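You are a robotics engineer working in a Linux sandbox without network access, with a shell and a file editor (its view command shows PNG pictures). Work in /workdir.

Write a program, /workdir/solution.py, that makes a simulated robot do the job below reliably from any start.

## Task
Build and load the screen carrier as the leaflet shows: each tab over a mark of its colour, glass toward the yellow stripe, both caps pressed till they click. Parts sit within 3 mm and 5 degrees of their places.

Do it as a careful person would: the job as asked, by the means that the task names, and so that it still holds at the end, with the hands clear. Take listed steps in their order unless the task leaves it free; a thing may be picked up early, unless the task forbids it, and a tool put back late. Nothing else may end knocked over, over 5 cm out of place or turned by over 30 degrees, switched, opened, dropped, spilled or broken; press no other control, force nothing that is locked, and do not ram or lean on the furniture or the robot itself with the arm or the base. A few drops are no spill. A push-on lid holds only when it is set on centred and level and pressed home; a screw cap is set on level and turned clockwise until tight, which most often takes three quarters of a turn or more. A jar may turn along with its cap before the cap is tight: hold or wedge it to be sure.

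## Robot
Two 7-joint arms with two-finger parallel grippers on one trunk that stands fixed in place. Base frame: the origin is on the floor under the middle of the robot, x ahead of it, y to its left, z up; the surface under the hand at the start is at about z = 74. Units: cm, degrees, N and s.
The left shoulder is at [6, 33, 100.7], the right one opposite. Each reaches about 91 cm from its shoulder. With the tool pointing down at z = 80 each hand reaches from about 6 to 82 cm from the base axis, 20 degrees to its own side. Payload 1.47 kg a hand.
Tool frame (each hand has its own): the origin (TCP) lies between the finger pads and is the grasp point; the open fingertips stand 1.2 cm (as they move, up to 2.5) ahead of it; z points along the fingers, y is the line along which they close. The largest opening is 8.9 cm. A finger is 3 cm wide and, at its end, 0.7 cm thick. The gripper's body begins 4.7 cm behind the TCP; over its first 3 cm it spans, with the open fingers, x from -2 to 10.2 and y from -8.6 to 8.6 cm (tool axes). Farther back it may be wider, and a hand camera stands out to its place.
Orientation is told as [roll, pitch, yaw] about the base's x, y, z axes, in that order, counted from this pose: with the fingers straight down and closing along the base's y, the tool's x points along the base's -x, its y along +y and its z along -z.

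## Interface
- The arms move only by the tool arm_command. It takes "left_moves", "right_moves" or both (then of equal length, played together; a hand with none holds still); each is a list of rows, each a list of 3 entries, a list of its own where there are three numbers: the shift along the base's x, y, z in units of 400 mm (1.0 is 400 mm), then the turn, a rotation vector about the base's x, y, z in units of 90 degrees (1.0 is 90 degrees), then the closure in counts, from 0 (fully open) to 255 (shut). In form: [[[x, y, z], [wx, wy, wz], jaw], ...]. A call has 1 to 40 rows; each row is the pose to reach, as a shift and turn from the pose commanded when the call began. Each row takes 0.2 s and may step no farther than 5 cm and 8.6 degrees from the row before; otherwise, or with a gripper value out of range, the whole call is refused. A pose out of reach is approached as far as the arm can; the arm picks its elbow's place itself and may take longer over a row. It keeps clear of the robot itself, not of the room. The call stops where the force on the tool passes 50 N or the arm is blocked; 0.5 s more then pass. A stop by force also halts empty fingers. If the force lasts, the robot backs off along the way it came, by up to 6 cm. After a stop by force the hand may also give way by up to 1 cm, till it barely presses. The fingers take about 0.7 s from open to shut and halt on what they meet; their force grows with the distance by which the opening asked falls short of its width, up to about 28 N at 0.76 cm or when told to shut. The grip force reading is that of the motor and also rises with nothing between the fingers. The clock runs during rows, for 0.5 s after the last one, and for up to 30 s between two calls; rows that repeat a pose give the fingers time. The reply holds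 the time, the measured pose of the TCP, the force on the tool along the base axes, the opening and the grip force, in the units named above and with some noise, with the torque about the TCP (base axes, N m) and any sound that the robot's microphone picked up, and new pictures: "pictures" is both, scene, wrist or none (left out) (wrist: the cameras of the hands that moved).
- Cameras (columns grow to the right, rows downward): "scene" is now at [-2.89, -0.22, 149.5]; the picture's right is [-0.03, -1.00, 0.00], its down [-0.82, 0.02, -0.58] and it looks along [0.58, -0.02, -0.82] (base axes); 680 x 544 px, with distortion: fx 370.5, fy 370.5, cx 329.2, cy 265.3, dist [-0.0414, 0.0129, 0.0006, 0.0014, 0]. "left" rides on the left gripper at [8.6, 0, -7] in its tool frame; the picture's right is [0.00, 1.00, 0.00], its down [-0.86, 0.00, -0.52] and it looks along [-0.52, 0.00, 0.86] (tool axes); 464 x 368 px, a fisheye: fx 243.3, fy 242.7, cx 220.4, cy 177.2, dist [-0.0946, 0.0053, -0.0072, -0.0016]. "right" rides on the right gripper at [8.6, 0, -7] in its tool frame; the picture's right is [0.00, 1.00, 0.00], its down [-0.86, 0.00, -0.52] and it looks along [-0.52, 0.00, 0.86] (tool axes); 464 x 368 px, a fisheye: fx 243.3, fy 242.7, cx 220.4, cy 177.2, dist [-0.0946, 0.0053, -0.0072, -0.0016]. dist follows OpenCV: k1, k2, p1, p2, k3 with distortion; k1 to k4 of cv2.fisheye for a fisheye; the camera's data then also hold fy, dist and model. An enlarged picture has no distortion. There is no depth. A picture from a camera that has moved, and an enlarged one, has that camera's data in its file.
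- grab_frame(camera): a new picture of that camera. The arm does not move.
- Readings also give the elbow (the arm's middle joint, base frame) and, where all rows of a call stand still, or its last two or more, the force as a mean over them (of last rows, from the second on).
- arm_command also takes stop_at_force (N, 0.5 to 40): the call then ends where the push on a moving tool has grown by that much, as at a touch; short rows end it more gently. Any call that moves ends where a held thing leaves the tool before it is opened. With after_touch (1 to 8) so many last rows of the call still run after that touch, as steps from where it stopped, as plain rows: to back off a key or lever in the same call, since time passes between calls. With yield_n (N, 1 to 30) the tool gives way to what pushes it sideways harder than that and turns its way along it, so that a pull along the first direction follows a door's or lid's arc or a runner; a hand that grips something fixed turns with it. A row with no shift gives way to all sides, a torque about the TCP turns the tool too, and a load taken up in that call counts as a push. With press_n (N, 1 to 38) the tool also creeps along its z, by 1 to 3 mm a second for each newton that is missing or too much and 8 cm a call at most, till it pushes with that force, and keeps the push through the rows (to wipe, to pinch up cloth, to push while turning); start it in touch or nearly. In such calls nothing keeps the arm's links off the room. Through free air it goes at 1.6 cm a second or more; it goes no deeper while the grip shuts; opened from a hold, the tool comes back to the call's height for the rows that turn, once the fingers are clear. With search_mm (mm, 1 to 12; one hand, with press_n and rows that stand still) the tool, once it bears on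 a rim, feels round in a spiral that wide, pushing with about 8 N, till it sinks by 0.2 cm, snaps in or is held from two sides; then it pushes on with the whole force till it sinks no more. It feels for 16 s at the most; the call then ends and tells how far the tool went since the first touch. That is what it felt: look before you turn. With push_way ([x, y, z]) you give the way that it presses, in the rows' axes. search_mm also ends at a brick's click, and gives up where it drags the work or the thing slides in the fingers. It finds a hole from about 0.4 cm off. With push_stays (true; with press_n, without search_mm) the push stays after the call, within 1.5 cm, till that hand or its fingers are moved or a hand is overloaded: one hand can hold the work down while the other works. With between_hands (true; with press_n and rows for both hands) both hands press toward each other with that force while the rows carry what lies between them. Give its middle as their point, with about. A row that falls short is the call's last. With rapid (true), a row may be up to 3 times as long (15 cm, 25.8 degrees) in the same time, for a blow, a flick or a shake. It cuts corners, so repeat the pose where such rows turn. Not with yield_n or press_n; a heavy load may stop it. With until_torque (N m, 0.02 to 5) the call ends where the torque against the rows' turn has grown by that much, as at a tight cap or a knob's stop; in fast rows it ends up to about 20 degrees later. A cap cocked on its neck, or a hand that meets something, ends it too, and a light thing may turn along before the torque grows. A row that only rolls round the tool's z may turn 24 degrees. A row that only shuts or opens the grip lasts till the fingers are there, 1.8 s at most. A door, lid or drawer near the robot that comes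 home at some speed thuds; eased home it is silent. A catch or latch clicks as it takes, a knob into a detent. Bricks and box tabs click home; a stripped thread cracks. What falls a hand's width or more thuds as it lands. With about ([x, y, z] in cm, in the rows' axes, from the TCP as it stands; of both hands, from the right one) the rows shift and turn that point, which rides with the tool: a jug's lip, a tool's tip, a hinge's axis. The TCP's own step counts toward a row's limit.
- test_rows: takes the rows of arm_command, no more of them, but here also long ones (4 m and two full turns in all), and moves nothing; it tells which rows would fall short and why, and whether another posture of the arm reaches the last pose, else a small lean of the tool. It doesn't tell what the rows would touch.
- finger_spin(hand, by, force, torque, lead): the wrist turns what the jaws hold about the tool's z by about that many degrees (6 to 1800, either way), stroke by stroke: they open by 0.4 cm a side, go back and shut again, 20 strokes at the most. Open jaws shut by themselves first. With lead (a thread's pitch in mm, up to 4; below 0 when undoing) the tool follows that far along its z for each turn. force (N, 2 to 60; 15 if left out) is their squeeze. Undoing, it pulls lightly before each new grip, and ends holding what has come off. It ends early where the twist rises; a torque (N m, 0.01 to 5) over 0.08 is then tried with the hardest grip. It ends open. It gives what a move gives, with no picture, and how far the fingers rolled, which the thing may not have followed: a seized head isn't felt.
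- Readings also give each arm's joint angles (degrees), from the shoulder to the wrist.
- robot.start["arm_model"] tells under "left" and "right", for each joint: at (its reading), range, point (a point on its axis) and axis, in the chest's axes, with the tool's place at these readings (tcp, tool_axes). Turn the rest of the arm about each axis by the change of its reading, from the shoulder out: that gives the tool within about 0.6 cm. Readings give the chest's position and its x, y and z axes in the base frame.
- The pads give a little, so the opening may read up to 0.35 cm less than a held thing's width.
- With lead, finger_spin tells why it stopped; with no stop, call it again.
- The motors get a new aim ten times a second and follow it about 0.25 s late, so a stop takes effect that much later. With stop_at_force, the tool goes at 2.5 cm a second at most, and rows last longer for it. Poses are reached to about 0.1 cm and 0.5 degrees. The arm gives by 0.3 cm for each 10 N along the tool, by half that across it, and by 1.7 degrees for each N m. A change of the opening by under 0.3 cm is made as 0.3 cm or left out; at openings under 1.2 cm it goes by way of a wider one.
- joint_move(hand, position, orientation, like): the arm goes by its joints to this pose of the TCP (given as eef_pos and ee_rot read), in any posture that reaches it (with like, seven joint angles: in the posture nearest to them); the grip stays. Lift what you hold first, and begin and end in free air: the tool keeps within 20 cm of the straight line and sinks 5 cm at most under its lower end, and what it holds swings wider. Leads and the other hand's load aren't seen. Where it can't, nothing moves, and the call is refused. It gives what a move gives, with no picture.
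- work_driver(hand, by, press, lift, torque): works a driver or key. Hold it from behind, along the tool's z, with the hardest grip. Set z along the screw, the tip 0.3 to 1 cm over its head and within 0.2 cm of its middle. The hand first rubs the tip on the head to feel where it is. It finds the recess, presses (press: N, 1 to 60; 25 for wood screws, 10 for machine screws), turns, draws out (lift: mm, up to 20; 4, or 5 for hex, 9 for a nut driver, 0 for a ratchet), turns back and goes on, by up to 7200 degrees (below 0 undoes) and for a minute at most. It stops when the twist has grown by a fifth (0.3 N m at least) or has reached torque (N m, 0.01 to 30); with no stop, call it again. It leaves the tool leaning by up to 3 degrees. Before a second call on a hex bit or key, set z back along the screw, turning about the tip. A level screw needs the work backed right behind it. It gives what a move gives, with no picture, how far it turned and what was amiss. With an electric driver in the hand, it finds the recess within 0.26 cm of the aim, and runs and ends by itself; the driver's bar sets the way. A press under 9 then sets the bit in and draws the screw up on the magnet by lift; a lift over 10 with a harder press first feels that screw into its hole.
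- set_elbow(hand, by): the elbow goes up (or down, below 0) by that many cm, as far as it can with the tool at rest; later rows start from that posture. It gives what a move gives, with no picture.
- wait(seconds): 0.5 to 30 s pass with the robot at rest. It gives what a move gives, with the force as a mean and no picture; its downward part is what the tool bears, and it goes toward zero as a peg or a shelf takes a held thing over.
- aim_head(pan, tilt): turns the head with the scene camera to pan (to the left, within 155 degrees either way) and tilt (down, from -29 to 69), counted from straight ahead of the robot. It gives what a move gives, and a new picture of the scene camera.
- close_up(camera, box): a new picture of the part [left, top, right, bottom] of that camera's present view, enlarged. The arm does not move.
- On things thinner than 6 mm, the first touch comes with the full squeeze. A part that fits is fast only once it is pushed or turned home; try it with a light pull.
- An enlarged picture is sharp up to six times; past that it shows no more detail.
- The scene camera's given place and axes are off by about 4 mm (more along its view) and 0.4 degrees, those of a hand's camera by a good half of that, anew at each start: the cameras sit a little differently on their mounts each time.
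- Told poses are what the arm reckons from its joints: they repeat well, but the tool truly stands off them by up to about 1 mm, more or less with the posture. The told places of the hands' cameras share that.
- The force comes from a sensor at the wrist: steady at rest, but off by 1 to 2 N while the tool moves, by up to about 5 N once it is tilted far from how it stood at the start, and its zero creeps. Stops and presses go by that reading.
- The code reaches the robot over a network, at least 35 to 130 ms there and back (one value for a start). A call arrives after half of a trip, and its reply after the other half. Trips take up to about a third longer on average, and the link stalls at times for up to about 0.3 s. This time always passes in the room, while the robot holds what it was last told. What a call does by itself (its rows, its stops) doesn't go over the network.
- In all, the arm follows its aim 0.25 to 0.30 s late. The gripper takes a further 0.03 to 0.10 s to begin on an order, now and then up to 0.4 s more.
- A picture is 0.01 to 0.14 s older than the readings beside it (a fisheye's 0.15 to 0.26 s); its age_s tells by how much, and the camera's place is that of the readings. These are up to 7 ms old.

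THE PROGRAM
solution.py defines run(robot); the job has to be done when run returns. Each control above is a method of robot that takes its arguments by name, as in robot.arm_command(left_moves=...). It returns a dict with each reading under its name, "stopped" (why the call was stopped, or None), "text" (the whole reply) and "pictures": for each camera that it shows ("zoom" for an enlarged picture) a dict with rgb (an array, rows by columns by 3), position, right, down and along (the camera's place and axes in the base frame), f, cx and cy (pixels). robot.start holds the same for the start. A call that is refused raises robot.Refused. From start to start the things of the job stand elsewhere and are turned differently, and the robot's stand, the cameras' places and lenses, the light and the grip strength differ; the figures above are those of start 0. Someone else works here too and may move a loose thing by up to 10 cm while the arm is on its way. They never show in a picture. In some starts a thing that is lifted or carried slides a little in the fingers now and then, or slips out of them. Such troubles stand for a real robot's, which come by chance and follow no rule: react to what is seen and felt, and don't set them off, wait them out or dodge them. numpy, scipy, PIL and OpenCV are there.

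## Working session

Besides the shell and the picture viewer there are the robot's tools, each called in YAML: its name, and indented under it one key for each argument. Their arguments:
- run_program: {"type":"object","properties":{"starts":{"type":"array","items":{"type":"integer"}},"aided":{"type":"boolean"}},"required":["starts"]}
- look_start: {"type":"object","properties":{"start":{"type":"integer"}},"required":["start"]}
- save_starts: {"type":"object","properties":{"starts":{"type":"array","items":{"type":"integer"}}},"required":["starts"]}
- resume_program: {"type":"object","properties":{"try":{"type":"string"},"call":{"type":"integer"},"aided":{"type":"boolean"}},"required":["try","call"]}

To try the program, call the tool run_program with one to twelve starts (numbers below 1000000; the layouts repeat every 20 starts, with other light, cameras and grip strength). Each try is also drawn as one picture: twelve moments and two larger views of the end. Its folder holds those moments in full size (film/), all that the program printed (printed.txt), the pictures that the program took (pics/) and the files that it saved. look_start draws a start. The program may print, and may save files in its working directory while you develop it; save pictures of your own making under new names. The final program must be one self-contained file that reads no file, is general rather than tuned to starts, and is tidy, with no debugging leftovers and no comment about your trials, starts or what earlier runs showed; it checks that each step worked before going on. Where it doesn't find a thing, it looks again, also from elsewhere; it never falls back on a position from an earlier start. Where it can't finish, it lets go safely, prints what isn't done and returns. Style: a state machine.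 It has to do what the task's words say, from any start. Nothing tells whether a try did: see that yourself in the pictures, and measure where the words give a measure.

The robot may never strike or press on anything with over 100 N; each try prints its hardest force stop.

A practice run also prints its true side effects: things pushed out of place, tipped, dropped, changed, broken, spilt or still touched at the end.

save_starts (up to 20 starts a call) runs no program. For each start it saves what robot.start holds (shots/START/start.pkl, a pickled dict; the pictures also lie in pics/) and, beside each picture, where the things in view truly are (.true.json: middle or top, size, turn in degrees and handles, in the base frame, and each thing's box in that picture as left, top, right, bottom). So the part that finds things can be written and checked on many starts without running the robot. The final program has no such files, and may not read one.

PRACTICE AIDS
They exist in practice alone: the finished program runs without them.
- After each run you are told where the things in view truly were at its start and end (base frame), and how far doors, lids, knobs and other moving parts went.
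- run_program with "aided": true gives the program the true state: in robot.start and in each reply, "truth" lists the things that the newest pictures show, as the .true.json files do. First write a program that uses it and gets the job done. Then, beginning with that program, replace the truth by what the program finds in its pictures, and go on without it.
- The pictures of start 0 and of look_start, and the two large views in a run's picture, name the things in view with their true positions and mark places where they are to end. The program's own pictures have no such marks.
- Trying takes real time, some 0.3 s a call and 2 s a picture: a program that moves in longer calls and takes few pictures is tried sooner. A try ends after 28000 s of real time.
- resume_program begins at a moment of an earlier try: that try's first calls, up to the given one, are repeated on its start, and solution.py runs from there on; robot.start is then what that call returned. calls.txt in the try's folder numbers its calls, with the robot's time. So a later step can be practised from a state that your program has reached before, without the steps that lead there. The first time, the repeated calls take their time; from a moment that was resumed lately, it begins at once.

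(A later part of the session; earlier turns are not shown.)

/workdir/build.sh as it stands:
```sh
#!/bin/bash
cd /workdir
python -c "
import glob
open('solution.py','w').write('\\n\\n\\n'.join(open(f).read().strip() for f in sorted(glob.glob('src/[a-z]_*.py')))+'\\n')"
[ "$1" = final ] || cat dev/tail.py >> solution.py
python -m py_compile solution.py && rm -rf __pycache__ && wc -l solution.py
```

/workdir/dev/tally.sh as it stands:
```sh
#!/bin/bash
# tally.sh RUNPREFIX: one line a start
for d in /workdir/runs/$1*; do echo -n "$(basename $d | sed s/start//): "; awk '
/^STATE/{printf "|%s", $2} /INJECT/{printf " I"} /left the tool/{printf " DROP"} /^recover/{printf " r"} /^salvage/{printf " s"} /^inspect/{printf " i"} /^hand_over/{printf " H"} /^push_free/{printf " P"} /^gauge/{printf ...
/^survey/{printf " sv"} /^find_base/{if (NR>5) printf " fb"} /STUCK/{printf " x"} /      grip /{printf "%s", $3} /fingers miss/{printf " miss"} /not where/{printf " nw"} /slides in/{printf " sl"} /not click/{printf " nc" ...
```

```bash
cd /workdir && ./build.sh final && cp solution.py backup/solution_final_a.py && md5sum solution.py && grep -n "development\|_S\[\|RESUME\|STOP_AFTER\|INJECT" solution.py; echo "--- comments"; grep -n "#" solution.py | grep -v "# ----" | cut -c1-150; echo "--- words"; grep -n -i "trial\|earlier\|layout\|tested\|practice\|debug\|todo:\|fixme\|hook\|\bstarts\b\|\bruns\b" solution.py | cut -c1-150
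```

```text
2549 solution.py
df4d499d41afdaed2081a27b180e7eca  solution.py
--- comments
421:    support: float      # the share of the visible edge points that were found in their places
557:        self.grain = ndimage.gaussian_filter(grain, 1.2)    # each edge's normal, with its angle doubled
608:    size: tuple             # length, width and height of its body
609:    rest: float             # height of its top over the table, where it waits
610:    patches: list           # for searching by colour
611:    edges: np.ndarray       # for fitting, seen from above
612:    blocks: list            # its shape in colours, the most telling last, for finding it however it lies
613:    extras: list = field(default_factory=list)      # boxes of what stands out from the body
614:    depth: float = 0.0      # how far the fingers reach down past its top
615:    openings: tuple = ()    # of the fingers, to take it and to let it go
616:    entry: float = 0.0      # how far it slides into its seat
617:    grips: list = field(default_factory=list)       # offset along it, yaw and tilt of the hand
618:    turns: tuple = (0,)     # about its upright axis, that leave it the same
619:    least: float = 0.6      # score from which a search takes it for found
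951:        self.load = None    # the part that it holds, with its pose in the tool's frame
1149:    grip: np.ndarray        # the tool in the frame of the part where it waits
1150:    seat_grip: np.ndarray   # the tool in the frame of the part's seat
1170:            put[1:] = np.inf    # the fingers must come down on the side that has no tall tabs
1321:    tools: np.ndarray       # the tool's pose in the part's frame as the fingers close
1322:    holds: np.ndarray       # the same once they have turned the part square to them
1323:    spans: np.ndarray       # what lies between the fingers
1445:    tool: np.ndarray        # where the fingers start from
1507:    rails = boxes_of(thing for thing in things if thing.kind is RAIL)   # they come off the panels at a touch
1620:        self.vacant = []    # parts that a closer look did not bear out
1940:    paper = boxes_of(thing for thing in things if thing.kind is LEAFLET)    # is as white as a cap
2020:SAG = 2.5       # by so much a part may hang lower in the fingers than it was taken
2024:          (0.0, 0.2, 0.0), (0.0, -0.2, 0.0), (0.4, 0.0, 0.0), (-0.4, 0.0, 0.0)]    # along, across, yaw
2229:        if blocked and kind.is_screen:      # narrower and over the slot, the fingers pass a leaning neighbour
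--- words
1465:        starts = [frame(*place, ahead) @ frame(x=-back, pitch=lean) @ frame(x=opening / 2)
1468:                          for start in starts for yaw in turns for tilt in range(-30, 31, 15)])
1850:    """The poses to which ever finer trials lead from these, the best first."""
1861:        trials = np.repeat(poses, count, axis=0) @ moves
1862:        scores = agreement(clues, kind, trials, int(100 + 150 * progress), 0.2 + 0.5 * progress, random)
1863:        scores, trials = scores.reshape(-1, count), trials.reshape(-1, count, 4, 4)
1864:        poses, scores = trials[np.arange(len(poses)), scores.argmax(axis=1)], scores.max(axis=1)
2171:        if not bench.todo:
```

```bash
cd /workdir && sed -i 's/ever finer trials lead/ever finer guesses lead/; s/\btrials\b/guesses/g' src/f_fallen.py && ./build.sh final && sed -n 1847,1868p solution.py && awk 'length>120' solution.py | wc -l && cp solution.py backup/solution_final_b.py && md5sum solution.py
```

```text
2549 solution.py


def improved(clues, kind, poses, random):
    """The poses to which ever finer guesses lead from these, the best first."""
    marks = kind.skin[kind.skin[:, 7] == kind.skin[-1, 7], :3]
    quarter_turns = Rotation.create_group("O").as_matrix()
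    for progress in np.linspace(0.0, 1.0, 24):
        count = 1500 // len(poses)
        sizes = 0.1 ** progress * random.uniform(0.0, 1.0, (len(poses) * count, 1))
        sizes[::count] = 0.0
        turns = Rotation.from_rotvec(random.normal(0, (30, 15, 15), (len(sizes), 3)) * sizes, degrees=True)
        moves = about(random.choice(marks, len(sizes)), turns.as_matrix())
        moves[:, :3, 3] += random.normal(0, 1.0, (len(sizes), 3)) * sizes
        moves[1::count] = about(marks.mean(axis=0), random.choice(quarter_turns, len(poses)))
        guesses = np.repeat(poses, count, axis=0) @ moves
        scores = agreement(clues, kind, guesses, int(100 + 150 * progress), 0.2 + 0.5 * progress, random)
        scores, guesses = scores.reshape(-1, count), guesses.reshape(-1, count, 4, 4)
        poses, scores = guesses[np.arange(len(poses)), scores.argmax(axis=1)], scores.max(axis=1)
        poses = distinct(poses[np.argsort(-scores)], kind, 0.8)[:int(60 - 50 * progress)]
    return poses


0
c020ae400ba9c2bffd89bc917a293242  solution.py
```

run_program:
  starts: [2000,2001,2002,2003,2004,2005,2006,2007,2008,2009]

```text
start 2000: the program ran to its end; ended at 567 s after 302 calls; force stops 0; side effects: none; picture: runs/070_start2000/film.png
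truly, at the start (base frame, cm): carrier base middle [49.6, -5.1, 74.8], turned -83.0 degrees; ribbed side panel middle [45.8, 22.3, 77.8], turned -87.0 degrees; notched cross rail middle [46.2, 15.0, 77.3], turned 3.0 degrees; ribbed side panel middle [46.0, 18.5, 77.8], turned -87.0 degrees; notched cross rail middle [46.4, 11.2, 77.3], turned 3.0 degrees; keeper bar middle [54.6, 35.8, 74.5], turned 98.0 degrees; green-tabbed screen middle [52.2, -28.6, 78.9], turned -91.0 degrees; green-tabbed screen middle [43.5, -28.5, 78.9], turned -91.0 degrees; green-tabbed screen middle [58.0, -28.6, 78.9], turned 89.0 degrees; purple-tabbed screen middle [40.6, -28.5, 79.0], turned -91.0 degrees; purple-tabbed screen middle [49.3, -28.6, 79.0], turned 89.0 degrees; red-tabbed screen middle [46.4, -28.5, 79.1], turned -91.0 degrees; red-tabbed screen middle [55.1, -28.6, 79.1], turned -91.0 degrees; locking cap middle [59.6, -42.6, 74.8], turned -136.0 degrees; locking cap middle [66.4, -28.7, 74.8], turned 134.0 degrees; slotted panel holder middle [46.1, 16.9, 74.7], turned -87.0 degrees
truly, at the end (base frame, cm): carrier base middle [49.5, -5.1, 74.8], turned -83.0 degrees; ribbed side panel middle [50.5, -13.4, 77.9], turned 97.0 degrees; notched cross rail middle [58.8, -4.0, 82.6], turned 97.0 degrees; ribbed side panel middle [48.5, 3.2, 77.9], turned -83.0 degrees; notched cross rail middle [40.1, -6.2, 82.6], turned -83.0 degrees; keeper bar middle [49.4, -5.1, 83.7], turned -83.0 degrees; green-tabbed screen middle [44.7, -5.7, 79.9], turned -83.0 degrees; green-tabbed screen middle [42.3, -6.0, 79.9], turned -83.0 degrees; green-tabbed screen middle [47.1, -5.4, 79.9], turned -83.0 degrees; purple-tabbed screen middle [49.5, -5.1, 80.0], turned -83.0 degrees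; purple-tabbed screen middle [51.8, -4.8, 80.0], turned -83.0 degrees; red-tabbed screen middle [54.2, -4.5, 80.1], turned -83.0 degrees; red-tabbed screen middle [56.6, -4.3, 80.1], turned -83.0 degrees; locking cap middle [58.8, -4.0, 85.1], turned -113.0 degrees; locking cap middle [40.1, -6.2, 85.1], turned 171.0 degrees; slotted screen holder middle [49.3, -28.6, 75.1], turned -91.0 degrees
The carrier is built and loaded.

start 2001: the program ran to its end; ended at 567 s after 299 calls; force stops 0; side effects: none; picture: runs/070_start2001/film.png
truly, at the start (base frame, cm): carrier base middle [58.9, -8.3, 74.8], turned -88.0 degrees; ribbed side panel middle [56.6, 21.9, 77.8], turned -86.0 degrees; notched cross rail middle [57.1, 14.7, 77.3], turned 4.0 degrees; ribbed side panel middle [56.8, 18.2, 77.8], turned -86.0 degrees; notched cross rail middle [57.3, 10.9, 77.3], turned 4.0 degrees; keeper bar middle [53.1, 35.7, 74.5], turned -102.0 degrees; green-tabbed screen middle [55.9, -30.9, 78.9], turned -87.0 degrees; green-tabbed screen middle [47.2, -31.4, 78.9], turned -87.0 degrees; green-tabbed screen middle [61.6, -30.5, 78.9], turned 93.0 degrees; purple-tabbed screen middle [44.3, -31.6, 79.0], turned -87.0 degrees; purple-tabbed screen middle [53.0, -31.1, 79.0], turned 93.0 degrees; red-tabbed screen middle [50.1, -31.2, 79.1], turned -87.0 degrees; red-tabbed screen middle [58.8, -30.7, 79.1], turned -87.0 degrees; locking cap middle [41.1, -48.4, 74.8], turned 167.0 degrees; locking cap middle [56.8, -44.7, 74.8], turned -163.0 degrees; slotted panel holder middle [57.0, 16.6, 74.7], turned -86.0 degrees
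truly, at the end (base frame, cm): carrier base middle [58.9, -8.3, 74.8], turned -88.0 degrees; ribbed side panel middle [59.2, -16.7, 77.9], turned 92.0 degrees; notched cross rail middle [68.2, -7.9, 82.6], turned 92.0 degrees; ribbed side panel middle [58.5, 0.0, 77.9], turned -88.0 degrees; notched cross rail middle [49.4, -8.7, 82.6], turned -88.0 degrees; keeper bar middle [58.7, -8.4, 83.7], turned 92.0 degrees; green-tabbed screen middle [54.0, -8.5, 79.9], turned -88.0 degrees; green-tabbed screen middle [56.4, -8.4, 79.9], turned -88.0 degrees; green-tabbed screen middle [51.6, -8.6, 79.9], turned -88.0 degrees; purple-tabbed screen middle [61.2, -8.2, 80.0], turned -88.0 degrees; purple-tabbed screen middle [58.8, -8.3, 80.0], turned -88.0 degrees; red-tabbed screen middle [63.6, -8.1, 80.1], turned -88.0 degrees; red-tabbed screen middle [66.0, -8.0, 80.1], turned -88.0 degrees; locking cap middle [49.4, -8.7, 85.1], turned -160.0 degrees; locking cap middle [68.2, -7.9, 85.1], turned -144.0 degrees; slotted screen holder middle [53.0, -31.1, 75.1], turned -87.0 degrees
The carrier is built and loaded.

start 2002: the program ran to its end; ended at 865 s after 438 calls; force stops 0; side effects: none; picture: runs/070_start2002/film.png
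truly, at the start (base frame, cm): carrier base middle [58.1, 4.1, 74.8], turned 91.0 degrees; ribbed side panel middle [64.3, 36.2, 77.8], turned -92.0 degrees; notched cross rail middle [64.1, 29.0, 77.3], turned -2.0 degrees; ribbed side panel middle [64.2, 32.4, 77.8], turned -92.0 degrees; notched cross rail middle [64.0, 25.2, 77.3], turned -2.0 degrees; keeper bar middle [74.9, 54.3, 74.5], turned -49.0 degrees; green-tabbed screen middle [62.7, -18.0, 78.9], turned -91.0 degrees; green-tabbed screen middle [54.0, -17.8, 78.9], turned -91.0 degrees; green-tabbed screen middle [68.5, -18.2, 78.9], turned 89.0 degrees; purple-tabbed screen middle [51.1, -17.8, 79.0], turned -91.0 degrees; purple-tabbed screen middle [59.8, -18.0, 79.0], turned 89.0 degrees; red-tabbed screen middle [56.9, -17.9, 79.1], turned -91.0 degrees; red-tabbed screen middle [65.6, -18.1, 79.1], turned -91.0 degrees; locking cap middle [48.0, -32.6, 74.8], turned -67.0 degrees; locking cap middle [77.2, -17.8, 74.8], turned 41.0 degrees; slotted panel holder middle [64.2, 30.9, 74.7], turned -92.0 degrees
truly, at the end (base frame, cm): carrier base middle [58.2, 4.0, 74.8], turned 91.0 degrees; ribbed side panel middle [58.4, -4.3, 77.9], turned 91.0 degrees; notched cross rail middle [67.7, 4.2, 82.6], turned -89.0 degrees; ribbed side panel middle [58.1, 12.4, 77.9], turned -89.0 degrees; notched cross rail middle [48.9, 3.9, 82.6], turned -89.0 degrees; keeper bar middle [58.3, 4.0, 83.7], turned -89.0 degrees; green-tabbed screen middle [63.1, 4.1, 79.9], turned 91.0 degrees; green-tabbed screen middle [60.6, 4.1, 79.9], turned 91.0 degrees; green-tabbed screen middle [65.5, 4.2, 79.9], turned 91.0 degrees; purple-tabbed screen middle [55.8, 4.0, 80.0], turned 91.0 degrees; purple-tabbed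 screen middle [58.2, 4.1, 80.0], turned 91.0 degrees; red-tabbed screen middle [53.4, 4.0, 80.1], turned 91.0 degrees; red-tabbed screen middle [51.0, 3.9, 80.1], turned 91.0 degrees; locking cap middle [48.9, 3.9, 85.1], turned -125.0 degrees; locking cap middle [67.7, 4.2, 85.1], turned 87.0 degrees
The carrier is built and loaded.

start 2003: the program ran to its end; ended at 591 s after 318 calls; force stops 0; side effects: none; picture: runs/070_start2003/film.png
truly, at the start (base frame, cm): carrier base middle [58.3, -10.0, 74.8], turned -90.0 degrees; ribbed side panel middle [57.7, 16.5, 77.8], turned -95.0 degrees; notched cross rail middle [57.1, 9.2, 77.3], turned -5.0 degrees; ribbed side panel middle [57.4, 12.7, 77.8], turned -95.0 degrees; notched cross rail middle [56.8, 5.4, 77.3], turned -5.0 degrees; keeper bar middle [69.8, 27.5, 74.5], turned 110.0 degrees; green-tabbed screen middle [63.3, -31.3, 78.9], turned -89.0 degrees; green-tabbed screen middle [54.6, -31.4, 78.9], turned -89.0 degrees; green-tabbed screen middle [69.1, -31.2, 78.9], turned 91.0 degrees; purple-tabbed screen middle [51.7, -31.4, 79.0], turned -89.0 degrees; purple-tabbed screen middle [60.4, -31.3, 79.0], turned 91.0 degrees; red-tabbed screen middle [57.5, -31.4, 79.1], turned -89.0 degrees; red-tabbed screen middle [66.2, -31.2, 79.1], turned -89.0 degrees; locking cap middle [73.0, -44.5, 74.8], turned -30.0 degrees; locking cap middle [44.6, -40.3, 74.8], turned 100.0 degrees; slotted screen holder middle [60.4, -31.3, 75.1], turned -89.0 degrees
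truly, at the end (base frame, cm): carrier base middle [58.3, -10.0, 74.8], turned -90.0 degrees; ribbed side panel middle [58.2, -1.6, 77.9], turned -90.0 degrees; notched cross rail middle [48.8, -10.0, 82.6], turned 90.0 degrees; ribbed side panel middle [58.3, -18.3, 77.9], turned 90.0 degrees; notched cross rail middle [67.6, -9.9, 82.6], turned 90.0 degrees; keeper bar middle [58.1, -9.9, 83.7], turned -89.0 degrees; green-tabbed screen middle [53.4, -10.0, 79.9], turned -90.0 degrees; green-tabbed screen middle [55.8, -10.0, 79.9], turned -90.0 degrees; green-tabbed screen middle [51.0, -10.1, 79.9], turned -90.0 degrees; purple-tabbed screen middle [60.6, -10.0, 80.0], turned -90.0 degrees; purple-tabbed screen middle [58.2, -10.0, 80.0], turned -90.0 degrees; red-tabbed screen middle [63.0, -10.0, 80.1], turned -90.0 degrees; red-tabbed screen middle [65.4, -10.0, 80.1], turned -90.0 degrees; locking cap middle [67.6, -9.9, 85.1], turned -14.0 degrees; locking cap middle [48.8, -10.0, 85.1], turned -65.0 degrees; slotted screen holder middle [60.4, -31.3, 75.1], turned -89.0 degrees
The carrier is built and loaded.

start 2004: the program ran to its end; ended at 720 s after 352 calls; force stops 0; side effects: none; picture: runs/070_start2004/film.png
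truly, at the start (base frame, cm): carrier base middle [56.5, -5.2, 74.8], turned -75.0 degrees; ribbed side panel middle [62.9, 25.6, 77.8], turned -93.0 degrees; notched cross rail middle [62.6, 18.3, 77.3], turned -3.0 degrees; ribbed side panel middle [62.7, 21.8, 77.8], turned -93.0 degrees; notched cross rail middle [62.4, 14.5, 77.3], turned -3.0 degrees; keeper bar middle [60.9, 41.3, 74.5], turned -97.0 degrees; green-tabbed screen middle [64.0, -32.8, 78.9], turned -85.0 degrees; green-tabbed screen middle [55.4, -33.6, 78.9], turned -85.0 degrees; green-tabbed screen middle [69.8, -32.3, 78.9], turned 95.0 degrees; purple-tabbed screen middle [52.5, -33.8, 79.0], turned -85.0 degrees; purple-tabbed screen middle [61.2, -33.1, 79.0], turned 95.0 degrees; red-tabbed screen middle [58.3, -33.3, 79.1], turned -85.0 degrees; red-tabbed screen middle [66.9, -32.5, 79.1], turned -85.0 degrees; locking cap middle [40.6, -45.7, 74.8], turned 116.0 degrees; locking cap middle [39.8, -26.5, 74.8], turned 18.0 degrees; slotted screen holder middle [61.2, -33.1, 75.1], turned -85.0 degrees
truly, at the end (base frame, cm): carrier base middle [56.5, -5.2, 74.8], turned -75.0 degrees; ribbed side panel middle [54.3, 2.8, 77.9], turned -75.0 degrees; notched cross rail middle [65.6, -2.8, 82.6], turned 105.0 degrees; ribbed side panel middle [58.6, -13.3, 77.9], turned 105.0 degrees; notched cross rail middle [47.4, -7.7, 82.6], turned -75.0 degrees; keeper bar middle [56.5, -5.3, 83.7], turned 105.0 degrees; green-tabbed screen middle [51.9, -6.5, 79.9], turned -75.0 degrees; green-tabbed screen middle [54.2, -5.9, 79.9], turned -75.0 degrees; green-tabbed screen middle [49.6, -7.2, 79.9], turned -75.0 degrees; purple-tabbed screen middle [58.9, -4.6, 80.0], turned -75.0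 degrees; purple-tabbed screen middle [56.5, -5.3, 80.0], turned -75.0 degrees; red-tabbed screen middle [61.2, -4.0, 80.1], turned -75.0 degrees; red-tabbed screen middle [63.4, -3.4, 80.1], turned -75.0 degrees; locking cap middle [65.6, -2.8, 85.1], turned 161.0 degrees; locking cap middle [47.4, -7.7, 85.1], turned 33.0 degrees; slotted screen holder middle [61.2, -33.1, 75.1], turned -85.0 degrees
The carrier is built and loaded.

start 2005: the program ran to its end; ended at 573 s after 306 calls; force stops 0; side effects: none; picture: runs/070_start2005/film.png
truly, at the start (base frame, cm): carrier base middle [58.6, -1.2, 74.8], turned -103.0 degrees; ribbed side panel middle [57.5, 27.3, 77.8], turned -85.0 degrees; notched cross rail middle [58.2, 20.1, 77.3], turned 5.0 degrees; ribbed side panel middle [57.9, 23.5, 77.8], turned -85.0 degrees; notched cross rail middle [58.5, 16.3, 77.3], turned 5.0 degrees; keeper bar middle [54.9, 36.2, 74.5], turned 97.0 degrees; green-tabbed screen middle [64.8, -28.7, 78.9], turned -97.0 degrees; green-tabbed screen middle [56.1, -27.7, 78.9], turned -97.0 degrees; green-tabbed screen middle [70.5, -29.4, 78.9], turned 83.0 degrees; purple-tabbed screen middle [53.3, -27.3, 79.0], turned -97.0 degrees; purple-tabbed screen middle [61.9, -28.4, 79.0], turned 83.0 degrees; red-tabbed screen middle [59.0, -28.0, 79.1], turned -97.0 degrees; red-tabbed screen middle [67.7, -29.1, 79.1], turned -97.0 degrees; locking cap middle [47.1, -22.4, 74.8], turned 23.0 degrees; locking cap middle [46.5, -30.8, 74.8], turned -77.0 degrees; slotted panel holder middle [58.0, 22.0, 74.7], turned -85.0 degrees
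truly, at the end (base frame, cm): carrier base middle [58.6, -1.2, 74.8], turned -103.0 degrees; ribbed side panel middle [60.4, 7.0, 77.9], turned -103.0 degrees; notched cross rail middle [49.5, 1.1, 82.6], turned 78.0 degrees; ribbed side panel middle [56.9, -9.3, 77.9], turned 77.0 degrees; notched cross rail middle [67.9, -3.1, 82.6], turned 78.0 degrees; keeper bar middle [58.7, -1.0, 83.7], turned 77.0 degrees; green-tabbed screen middle [54.0, -0.1, 79.9], turned -102.0 degrees; green-tabbed screen middle [56.3, -0.6, 79.9], turned -102.0 degrees; green-tabbed screen middle [51.7, 0.5, 79.9], turned -102.0 degrees; purple-tabbed screen middle [61.0, -1.6, 80.0], turned -102.0 degrees; purple-tabbed screen middle [58.6, -1.1, 80.0], turned -102.0 degrees; red-tabbed screen middle [63.4, -2.1, 80.1], turned -102.0 degrees; red-tabbed screen middle [65.7, -2.7, 80.1], turned -102.0 degrees; locking cap middle [49.5, 1.1, 85.1], turned -138.0 degrees; locking cap middle [67.9, -3.1, 85.1], turned -149.0 degrees
The carrier is built and loaded.

start 2006: the program ran to its end; ended at 677 s after 345 calls; force stops 0; side effects: none; picture: runs/070_start2006/film.png
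truly, at the start (base frame, cm): carrier base middle [55.2, -6.8, 74.8], turned 102.0 degrees; ribbed side panel middle [49.7, 21.3, 77.8], turned -88.0 degrees; notched cross rail middle [50.0, 14.0, 77.3], turned 2.0 degrees; ribbed side panel middle [49.9, 17.5, 77.8], turned -88.0 degrees; notched cross rail middle [50.2, 10.2, 77.3], turned 2.0 degrees; keeper bar middle [55.3, 35.5, 74.5], turned 68.0 degrees; green-tabbed screen middle [62.7, -33.4, 78.9], turned -88.0 degrees; green-tabbed screen middle [54.0, -33.7, 78.9], turned -88.0 degrees; green-tabbed screen middle [68.5, -33.2, 78.9], turned 92.0 degrees; purple-tabbed screen middle [51.1, -33.8, 79.0], turned -88.0 degrees; purple-tabbed screen middle [59.8, -33.5, 79.0], turned 92.0 degrees; red-tabbed screen middle [56.9, -33.6, 79.1], turned -88.0 degrees; red-tabbed screen middle [65.6, -33.3, 79.1], turned -88.0 degrees; locking cap middle [53.8, -57.7, 74.8], turned -48.0 degrees; locking cap middle [45.2, -27.6, 74.8], turned 120.0 degrees; slotted panel holder middle [49.9, 15.9, 74.7], turned -88.0 degrees
truly, at the end (base frame, cm): carrier base middle [55.2, -6.8, 74.8], turned 102.0 degrees; ribbed side panel middle [53.5, 1.4, 77.9], turned -78.0 degrees; notched cross rail middle [46.1, -8.8, 82.6], turned -78.0 degrees; ribbed side panel middle [57.0, -14.9, 77.9], turned 102.0 degrees; notched cross rail middle [64.5, -4.8, 82.6], turned 102.0 degrees; keeper bar middle [55.4, -6.8, 83.7], turned 103.0 degrees; green-tabbed screen middle [59.9, -5.8, 79.9], turned 102.0 degrees; green-tabbed screen middle [57.6, -6.3, 79.9], turned 102.0 degrees; green-tabbed screen middle [62.3, -5.3, 79.9], turned 102.0 degrees; purple-tabbed screen middle [52.9, -7.3, 80.0], turned 102.0 degrees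; purple-tabbed screen middle [55.3, -6.8, 80.0], turned 102.0 degrees; red-tabbed screen middle [50.6, -7.8, 80.1], turned 102.0 degrees; red-tabbed screen middle [48.2, -8.3, 80.1], turned 102.0 degrees; locking cap middle [46.1, -8.8, 85.1], turned 128.0 degrees; locking cap middle [64.5, -4.8, 85.1], turned 147.0 degrees; slotted screen holder middle [59.8, -33.5, 75.1], turned -88.0 degrees
The carrier is built and loaded.

start 2007: the program ran to its end; ended at 184 s after 91 calls; force stops 0; side effects: none; picture: runs/070_start2007/film.png
truly, at the start (base frame, cm): carrier base middle [60.4, 9.3, 74.8], turned -2.0 degrees; ribbed side panel middle [62.9, 37.5, 77.8], turned -81.0 degrees; notched cross rail middle [64.1, 30.4, 77.3], turned 9.0 degrees; ribbed side panel middle [63.6, 33.8, 77.8], turned -81.0 degrees; notched cross rail middle [64.8, 26.6, 77.3], turned 9.0 degrees; keeper bar middle [73.9, 52.0, 74.5], turned 61.0 degrees; green-tabbed screen middle [72.6, -14.6, 78.9], turned -91.0 degrees; green-tabbed screen middle [63.9, -14.4, 78.9], turned -91.0 degrees; green-tabbed screen middle [78.4, -14.7, 78.9], turned 89.0 degrees; purple-tabbed screen middle [61.0, -14.4, 79.0], turned -91.0 degrees; purple-tabbed screen middle [69.7, -14.6, 79.0], turned 89.0 degrees; red-tabbed screen middle [66.8, -14.5, 79.1], turned -91.0 degrees; red-tabbed screen middle [75.5, -14.7, 79.1], turned -91.0 degrees; locking cap middle [80.3, -28.7, 74.8], turned -55.0 degrees; slotted panel holder middle [63.8, 32.2, 74.7], turned -81.0 degrees; slotted screen holder middle [69.7, -14.6, 75.1], turned -91.0 degrees
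truly, at the end (base frame, cm): carrier base middle [60.4, 9.2, 74.8], turned -2.0 degrees; ribbed side panel middle [52.4, 9.4, 77.9], turned -2.0 degrees; notched cross rail middle [64.1, 30.3, 77.3], turned 9.0 degrees; ribbed side panel middle [68.5, 9.0, 77.9], turned 178.0 degrees; notched cross rail middle [64.8, 26.6, 77.3], turned 9.0 degrees; keeper bar middle [73.9, 52.0, 74.5], turned 61.0 degrees; green-tabbed screen middle [69.0, -14.5, 78.9], turned -91.0 degrees; green-tabbed screen middle [60.0, -14.3, 78.9], turned -91.0 degrees; green-tabbed screen middle [74.8, -14.7, 78.9], turned 89.0 degrees; purple-tabbed screen middle [57.2, -14.3, 79.1], turned -91.0 degrees; purple-tabbed screen middle [66.1, -14.5, 79.0], turned 89.0 degrees; red-tabbed screen middle [63.2, -14.4, 79.1], turned -91.0 degrees; red-tabbed screen middle [71.9, -14.6, 79.1], turned -91.0 degrees; locking cap middle [87.1, -20.9, 74.8], turned -81.0 degrees; locking cap middle [80.3, -28.7, 74.8], turned -55.0 degrees
Stopped because the right arm does not get to where it is needed. Not done: cross rail, cross rail, red screen, red screen, purple screen, purple screen, green screen, green screen, green screen, keeper bar, cap, cap

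start 2008: the program ran to its end; ended at 701 s after 364 calls; force stops 0; side effects: none; picture: runs/070_start2008/film.png
truly, at the start (base frame, cm): carrier base middle [67.1, 1.0, 74.8], turned -99.0 degrees; ribbed side panel middle [65.3, 30.8, 77.8], turned -105.0 degrees; notched cross rail middle [63.5, 23.8, 77.3], turned -15.0 degrees; ribbed side panel middle [64.4, 27.1, 77.8], turned -105.0 degrees; notched cross rail middle [62.5, 20.1, 77.3], turned -15.0 degrees; keeper bar middle [67.8, 45.4, 74.5], turned 67.0 degrees; green-tabbed screen middle [69.6, -23.1, 78.9], turned -84.0 degrees; green-tabbed screen middle [60.9, -23.9, 78.9], turned -84.0 degrees; green-tabbed screen middle [75.3, -22.5, 78.9], turned 96.0 degrees; purple-tabbed screen middle [58.0, -24.2, 79.0], turned -84.0 degrees; purple-tabbed screen middle [66.7, -23.4, 79.0], turned 96.0 degrees; red-tabbed screen middle [63.8, -23.7, 79.1], turned -84.0 degrees; red-tabbed screen middle [72.5, -22.8, 79.1], turned -84.0 degrees; locking cap middle [61.4, -41.5, 74.8], turned 20.0 degrees; locking cap middle [50.4, -22.5, 74.8], turned -123.0 degrees; slotted panel holder middle [64.0, 25.6, 74.7], turned -105.0 degrees
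truly, at the end (base frame, cm): carrier base middle [58.5, 2.3, 74.8], turned -97.0 degrees; ribbed side panel middle [59.5, 10.6, 77.9], turned -97.0 degrees; notched cross rail middle [67.9, 1.2, 82.6], turned 83.0 degrees; ribbed side panel middle [57.5, -6.0, 77.9], turned 83.0 degrees; notched cross rail middle [49.2, 3.5, 82.6], turned 83.0 degrees; keeper bar middle [58.6, 2.3, 83.7], turned 83.0 degrees; green-tabbed screen middle [53.8, 2.9, 79.9], turned -97.0 degrees; green-tabbed screen middle [56.2, 2.6, 79.9], turned -97.0 degrees; green-tabbed screen middle [51.4, 3.2, 79.9], turned -97.0 degrees; purple-tabbed screen middle [60.9, 2.1, 80.0], turned -97.0 degrees; purple-tabbed screen middle [58.6, 2.4, 80.0], turned -97.0 degrees; red-tabbed screen middle [63.3, 1.8, 80.1], turned -97.0 degrees; red-tabbed screen middle [65.7, 1.5, 80.1], turned -97.0 degrees; locking cap middle [67.9, 1.2, 85.1], turned 104.0 degrees; locking cap middle [49.2, 3.5, 85.1], turned 168.0 degrees
The carrier is built and loaded.

start 2009: the program ran to its end; ended at 649 s after 336 calls; force stops 0; side effects: none; picture: runs/070_start2009/film.png
truly, at the start (base frame, cm): carrier base middle [59.2, 5.0, 74.8], turned -91.0 degrees; ribbed side panel middle [62.1, 31.1, 77.8], turned -95.0 degrees; notched cross rail middle [61.5, 23.8, 77.3], turned -5.0 degrees; ribbed side panel middle [61.8, 27.3, 77.8], turned -95.0 degrees; notched cross rail middle [61.2, 20.0, 77.3], turned -5.0 degrees; keeper bar middle [68.7, 49.9, 74.5], turned -31.0 degrees; green-tabbed screen middle [61.7, -20.7, 78.9], turned -104.0 degrees; green-tabbed screen middle [53.2, -18.6, 78.9], turned -104.0 degrees; green-tabbed screen middle [67.3, -22.1,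 78.9], turned 76.0 degrees; purple-tabbed screen middle [50.4, -17.9, 79.0], turned -104.0 degrees; purple-tabbed screen middle [58.9, -20.0, 79.0], turned 76.0 degrees; red-tabbed screen middle [56.1, -19.3, 79.1], turned -104.0 degrees; red-tabbed screen middle [64.5, -21.4, 79.1], turned -104.0 degrees; locking cap middle [72.5, -36.8, 74.8], turned -57.0 degrees; locking cap middle [52.8, -36.5, 74.8], turned 26.0 degrees; slotted panel holder middle [61.7, 25.7, 74.7], turned -95.0 degrees
truly, at the end (base frame, cm): carrier base middle [59.2, 5.0, 74.8], turned -91.0 degrees; ribbed side panel middle [59.1, -3.4, 77.9], turned 89.0 degrees; notched cross rail middle [68.6, 4.8, 82.6], turned 89.0 degrees; ribbed side panel middle [59.3, 13.3, 77.9], turned -91.0 degrees; notched cross rail middle [49.8, 5.1, 82.6], turned 89.0 degrees; keeper bar middle [59.3, 4.8, 83.7], turned -91.0 degrees; green-tabbed screen middle [54.4, 5.1, 79.9], turned -91.0 degrees; green-tabbed screen middle [56.8, 5.0, 79.9], turned -91.0 degrees; green-tabbed screen middle [52.0, 5.1, 79.9], turned -91.0 degrees; purple-tabbed screen middle [61.6, 5.0, 80.0], turned -91.0 degrees; purple-tabbed screen middle [59.2, 5.0, 80.0], turned -91.0 degrees; red-tabbed screen middle [64.0, 4.9, 80.1], turned -91.0 degrees; red-tabbed screen middle [66.4, 4.9, 80.1], turned -91.0 degrees; locking cap middle [68.6, 4.8, 85.1], turned 48.0 degrees; locking cap middle [49.8, 5.1, 85.1], turned 70.0 degrees
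The carrier is built and loaded.
```

```bash
cd /workdir && tail -22 runs/070_start2007/calls.txt | tr '\n' ';'; ./build.sh && echo "STOP_AFTER = 3" >> solution.py
```

```text
70 137.6 s arm_command;71 140.0 s arm_command;72 141.5 s arm_command;73 142.7 s arm_command;74 147.7 s arm_command;75 149.5 s arm_command;76 149.6 s grab_frame;77 150.8 s arm_command;78 153.6 s arm_command;79 154.6 s arm_command;80 156.3 s arm_command;81 157.7 s arm_command;82 157.8 s grab_frame;83 163.7 s arm_command;84 169.8 s arm_command;85 172.3 s arm_command;86 173.9 s arm_command;87 174.8 s joint_move;88 176.4 s arm_command;89 177.6 s arm_command;90 178.4 s joint_move;91 183.5 s arm_command;2785 solution.py
```

run_program:
  starts: [2007]

```text
start 2007: the program ran to its end; ended at 186 s after 93 calls; force stops 0; side effects: none; picture: runs/071_start2007/film.png
truly, at the start (base frame, cm): carrier base middle [60.4, 9.3, 74.8], turned -2.0 degrees; ribbed side panel middle [62.9, 37.5, 77.8], turned -81.0 degrees; notched cross rail middle [64.1, 30.4, 77.3], turned 9.0 degrees; ribbed side panel middle [63.6, 33.8, 77.8], turned -81.0 degrees; notched cross rail middle [64.8, 26.6, 77.3], turned 9.0 degrees; keeper bar middle [73.9, 52.0, 74.5], turned 61.0 degrees; green-tabbed screen middle [72.6, -14.6, 78.9], turned -91.0 degrees; green-tabbed screen middle [63.9, -14.4, 78.9], turned -91.0 degrees; green-tabbed screen middle [78.4, -14.7, 78.9], turned 89.0 degrees; purple-tabbed screen middle [61.0, -14.4, 79.0], turned -91.0 degrees; purple-tabbed screen middle [69.7, -14.6, 79.0], turned 89.0 degrees; red-tabbed screen middle [66.8, -14.5, 79.1], turned -91.0 degrees; red-tabbed screen middle [75.5, -14.7, 79.1], turned -91.0 degrees; locking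 cap middle [80.3, -28.7, 74.8], turned -55.0 degrees; slotted panel holder middle [63.8, 32.2, 74.7], turned -81.0 degrees; slotted screen holder middle [69.7, -14.6, 75.1], turned -91.0 degrees
truly, at the end (base frame, cm): carrier base middle [60.4, 9.2, 74.8], turned -2.0 degrees; ribbed side panel middle [52.1, 9.4, 77.9], turned -2.0 degrees; notched cross rail middle [64.1, 30.3, 77.3], turned 9.0 degrees; ribbed side panel middle [68.5, 8.9, 77.9], turned 178.0 degrees; notched cross rail middle [64.8, 26.6, 77.3], turned 9.0 degrees; keeper bar middle [73.9, 52.0, 74.5], turned 61.0 degrees; green-tabbed screen middle [68.7, -14.5, 78.9], turned -91.0 degrees; green-tabbed screen middle [60.4, -14.3, 78.9], turned -91.0 degrees; green-tabbed screen middle [74.9, -14.6, 78.9], turned 89.0 degrees; purple-tabbed screen middle [57.1, -14.3, 79.0], turned -91.0 degrees; purple-tabbed screen middle [65.8, -14.4, 79.0], turned 89.0 degrees; red-tabbed screen middle [62.9, -14.4, 79.1], turned -91.0 degrees; red-tabbed screen middle [72.0, -14.6, 79.1], turned -91.0 degrees; locking cap middle [87.1, -20.9, 74.8], turned -81.0 degrees; locking cap middle [80.3, -28.7, 74.8], turned -55.0 degrees
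Stopped because the right arm does not get to where it is needed. Not done: cross rail, cross rail, red screen, red screen, purple screen, purple screen, green screen, green screen, green screen, keeper bar, cap, cap
```

```bash
cd /workdir && d=$(ls -d runs/071*); dev/tally.sh 071; awk '/^STATE 1 /{on=1} on' $d/log.txt | grep -v "search\|fit\|panel sup\|load moved" | sed 's/ M \[[^]]*\]//; s/  */ /g' | cut -c1-200 | tail -42
```

```text
071_2007: |2 r GIVE UP the right arm does not get to where it is needed
STATE 1 call 67
choose side panel step 1
 plan left 0.0 [0.0 0.0 -0.7 0.0 0.0 0.0] [0.0 0.0 -0.7 0.0 0.0 0.0]
find_part side panel step 1
 #68 t136 l n15 [63.46 33.88 89.20] [0.0 0.0 -172.1] F [0.1 0.1 0.2] o 8.89 J[12 25 -15 98 7 59 2] 
 facing [-0.00 -0.00 0.00 0.00 0.00 0.00]
grasp side panel step 1
 #70 t138 l n2 [63.45 33.87 89.20] [0.0 0.0 -172.1] F [0.0 -0.1 0.1] o 2.27 
 #71 t139 l n4 [63.47 33.83 84.52] [0.1 0.0 -170.5] F [0.0 -0.1 0.2] o 2.27 
 #72 t140 l n1 [63.46 33.82 84.64] [0.1 0.1 -170.5] F [-0.1 0.0 0.1] o 2.27 
 #73 t142 l n9 [63.48 33.78 80.40] [0.1 0.0 -170.5] F [0.0 0.0 0.4] o 2.27 {'stop_at_force': 6.0} 
 #74 t143 l n2 [63.51 33.81 80.44] [0.0 0.0 -170.5] F [0.0 0.8 0.4] o 1.08 
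 #75 t145 l n3 [63.52 33.72 82.49] [0.1 0.0 -170.5] F [0.0 0.1 -0.9] o 1.08 
align side panel step 1
 #76 t150 l n22 [68.74 9.12 84.91] [-0.1 0.1 88.4] F [0.0 -0.2 -0.9] o 1.08 J[18 47 5 67 -4 65 -69] 
 #77 t152 l n6 [68.77 9.11 82.40] [-0.1 0.1 88.4] F [-0.1 -0.1 -1.0] o 1.08 {'stop_at_force': 4.5} 
insert side panel step 1
 #79 t153 l n2 [68.74 8.81 82.69] [-0.2 2.1 88.4] F [0.0 -0.1 -0.8] o 1.08 
 #80 t156 l n11 [68.80 9.03 80.51] [0.1 0.0 88.3] F [-2.5 0.8 4.1] o 1.08 J[18 51 5 68 -4 61 -69] {'stop_at_force': 10.0} 
 short ok
release side panel step 1
 #81 t157 l n2 [68.79 8.92 80.61] [0.1 0.0 88.3] F [0.0 -0.2 0.2] o 2.05 
 #82 t158 l n5 [68.80 8.98 84.79] [0.1 0.0 88.3] F [-0.1 0.0 0.2] o 2.05 
check side panel step 1
 #83 t160 l n4 [68.80 9.01 89.26] [0.0 0.0 88.3] F [-0.1 -0.3 0.5] o 8.89 
secure side panel step 1
STATE 2 call 84
choose cross rail step 2
 plan right 876.4 [6.8 0.0 0.7 0.0 30.0 0.0] [6.8 0.0 0.7 0.0 30.0 0.0]
recover cross rail step 2
 #85 t166 l n26 [35.98 56.93 102.06] [-0.1 0.2 -140.2] F [0.0 -0.1 0.3] o 8.89 J[-12 -20 -23 127 -8 72 8] 
 #86 t172 r n24 [88.32 -42.59 96.33] [-15.1 30.3 165.3] F [0.0 -0.3 0.3] o 8.89 J[-11 68 7 26 7 56 -2] OOR 
 #87 t174 r n9 [87.73 -42.54 98.33] [-14.8 29.8 165.3] F [0.4 0.0 -0.2] o 8.89 J[-12 67 11 22 3 60 -0] OOR 
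 #88 t175 r n4 [85.15 -42.25 105.03] [-14.8 30.1 165.3] F [0.1 -0.3 0.3] o 8.89 
 #89 joint_move {'hand': 'right', 'position': [85.21695124341758, -42.218131606193715, 104.79206534946098], 'orientation': [-14.999999999999996, 29.999999999999993, 165.25945352464853], 'like': [-6.63
 #90 t178 r n9 [87.18 -42.47 100.74] [-14.8 30.0 165.3] F [0.3 -0.4 0.5] o 8.89 J[-12 67 13 20 0 63 1] OOR 
 #91 t180 r n3 [85.13 -42.19 104.80] [-14.8 30.1 165.2] F [0.0 -0.3 0.4] o 8.89 
 #92 joint_move {'hand': 'right', 'position': [85.21695124341758, -42.218131606193715, 104.79206534946098], 'orientation': [-14.999999999999996, 29.999999999999993, 165.25945352464853], 'like': [-6.63
GIVE UP the right arm does not get to where it is needed
 #93 t186 r n22 [35.94 -57.01 102.08] [-0.2 -0.2 139.9] F [0.0 -0.4 0.2] o 8.89 J[-37 -18 -1 126 -0 72 2] 
```

```bash
cd /workdir; ls; ls runs | tail -20; grep -n "cross rail" runs/071_start2007/log.txt | head -60
```

```text
backup
build.sh
dev
pics
runs
shots
solution.py
src
start0
view
066_start1076
067_start1052
068_start1088
068_start1090
068_start1091
068_start1092
068_start1094
068_start1096
069_start1048
070_start2000
070_start2001
070_start2002
070_start2003
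070_start2004
070_start2005
070_start2006
070_start2007
070_start2008
070_start2009
071_start2007
59:      search pic40 cross rail 0.2s 0.63[99.5 -57.6 150.0] 0.63[65.6 26.7 10.0] 0.63[64.1 30.3 10.0]
147:choose cross rail step 2
149:recover cross rail step 2
```

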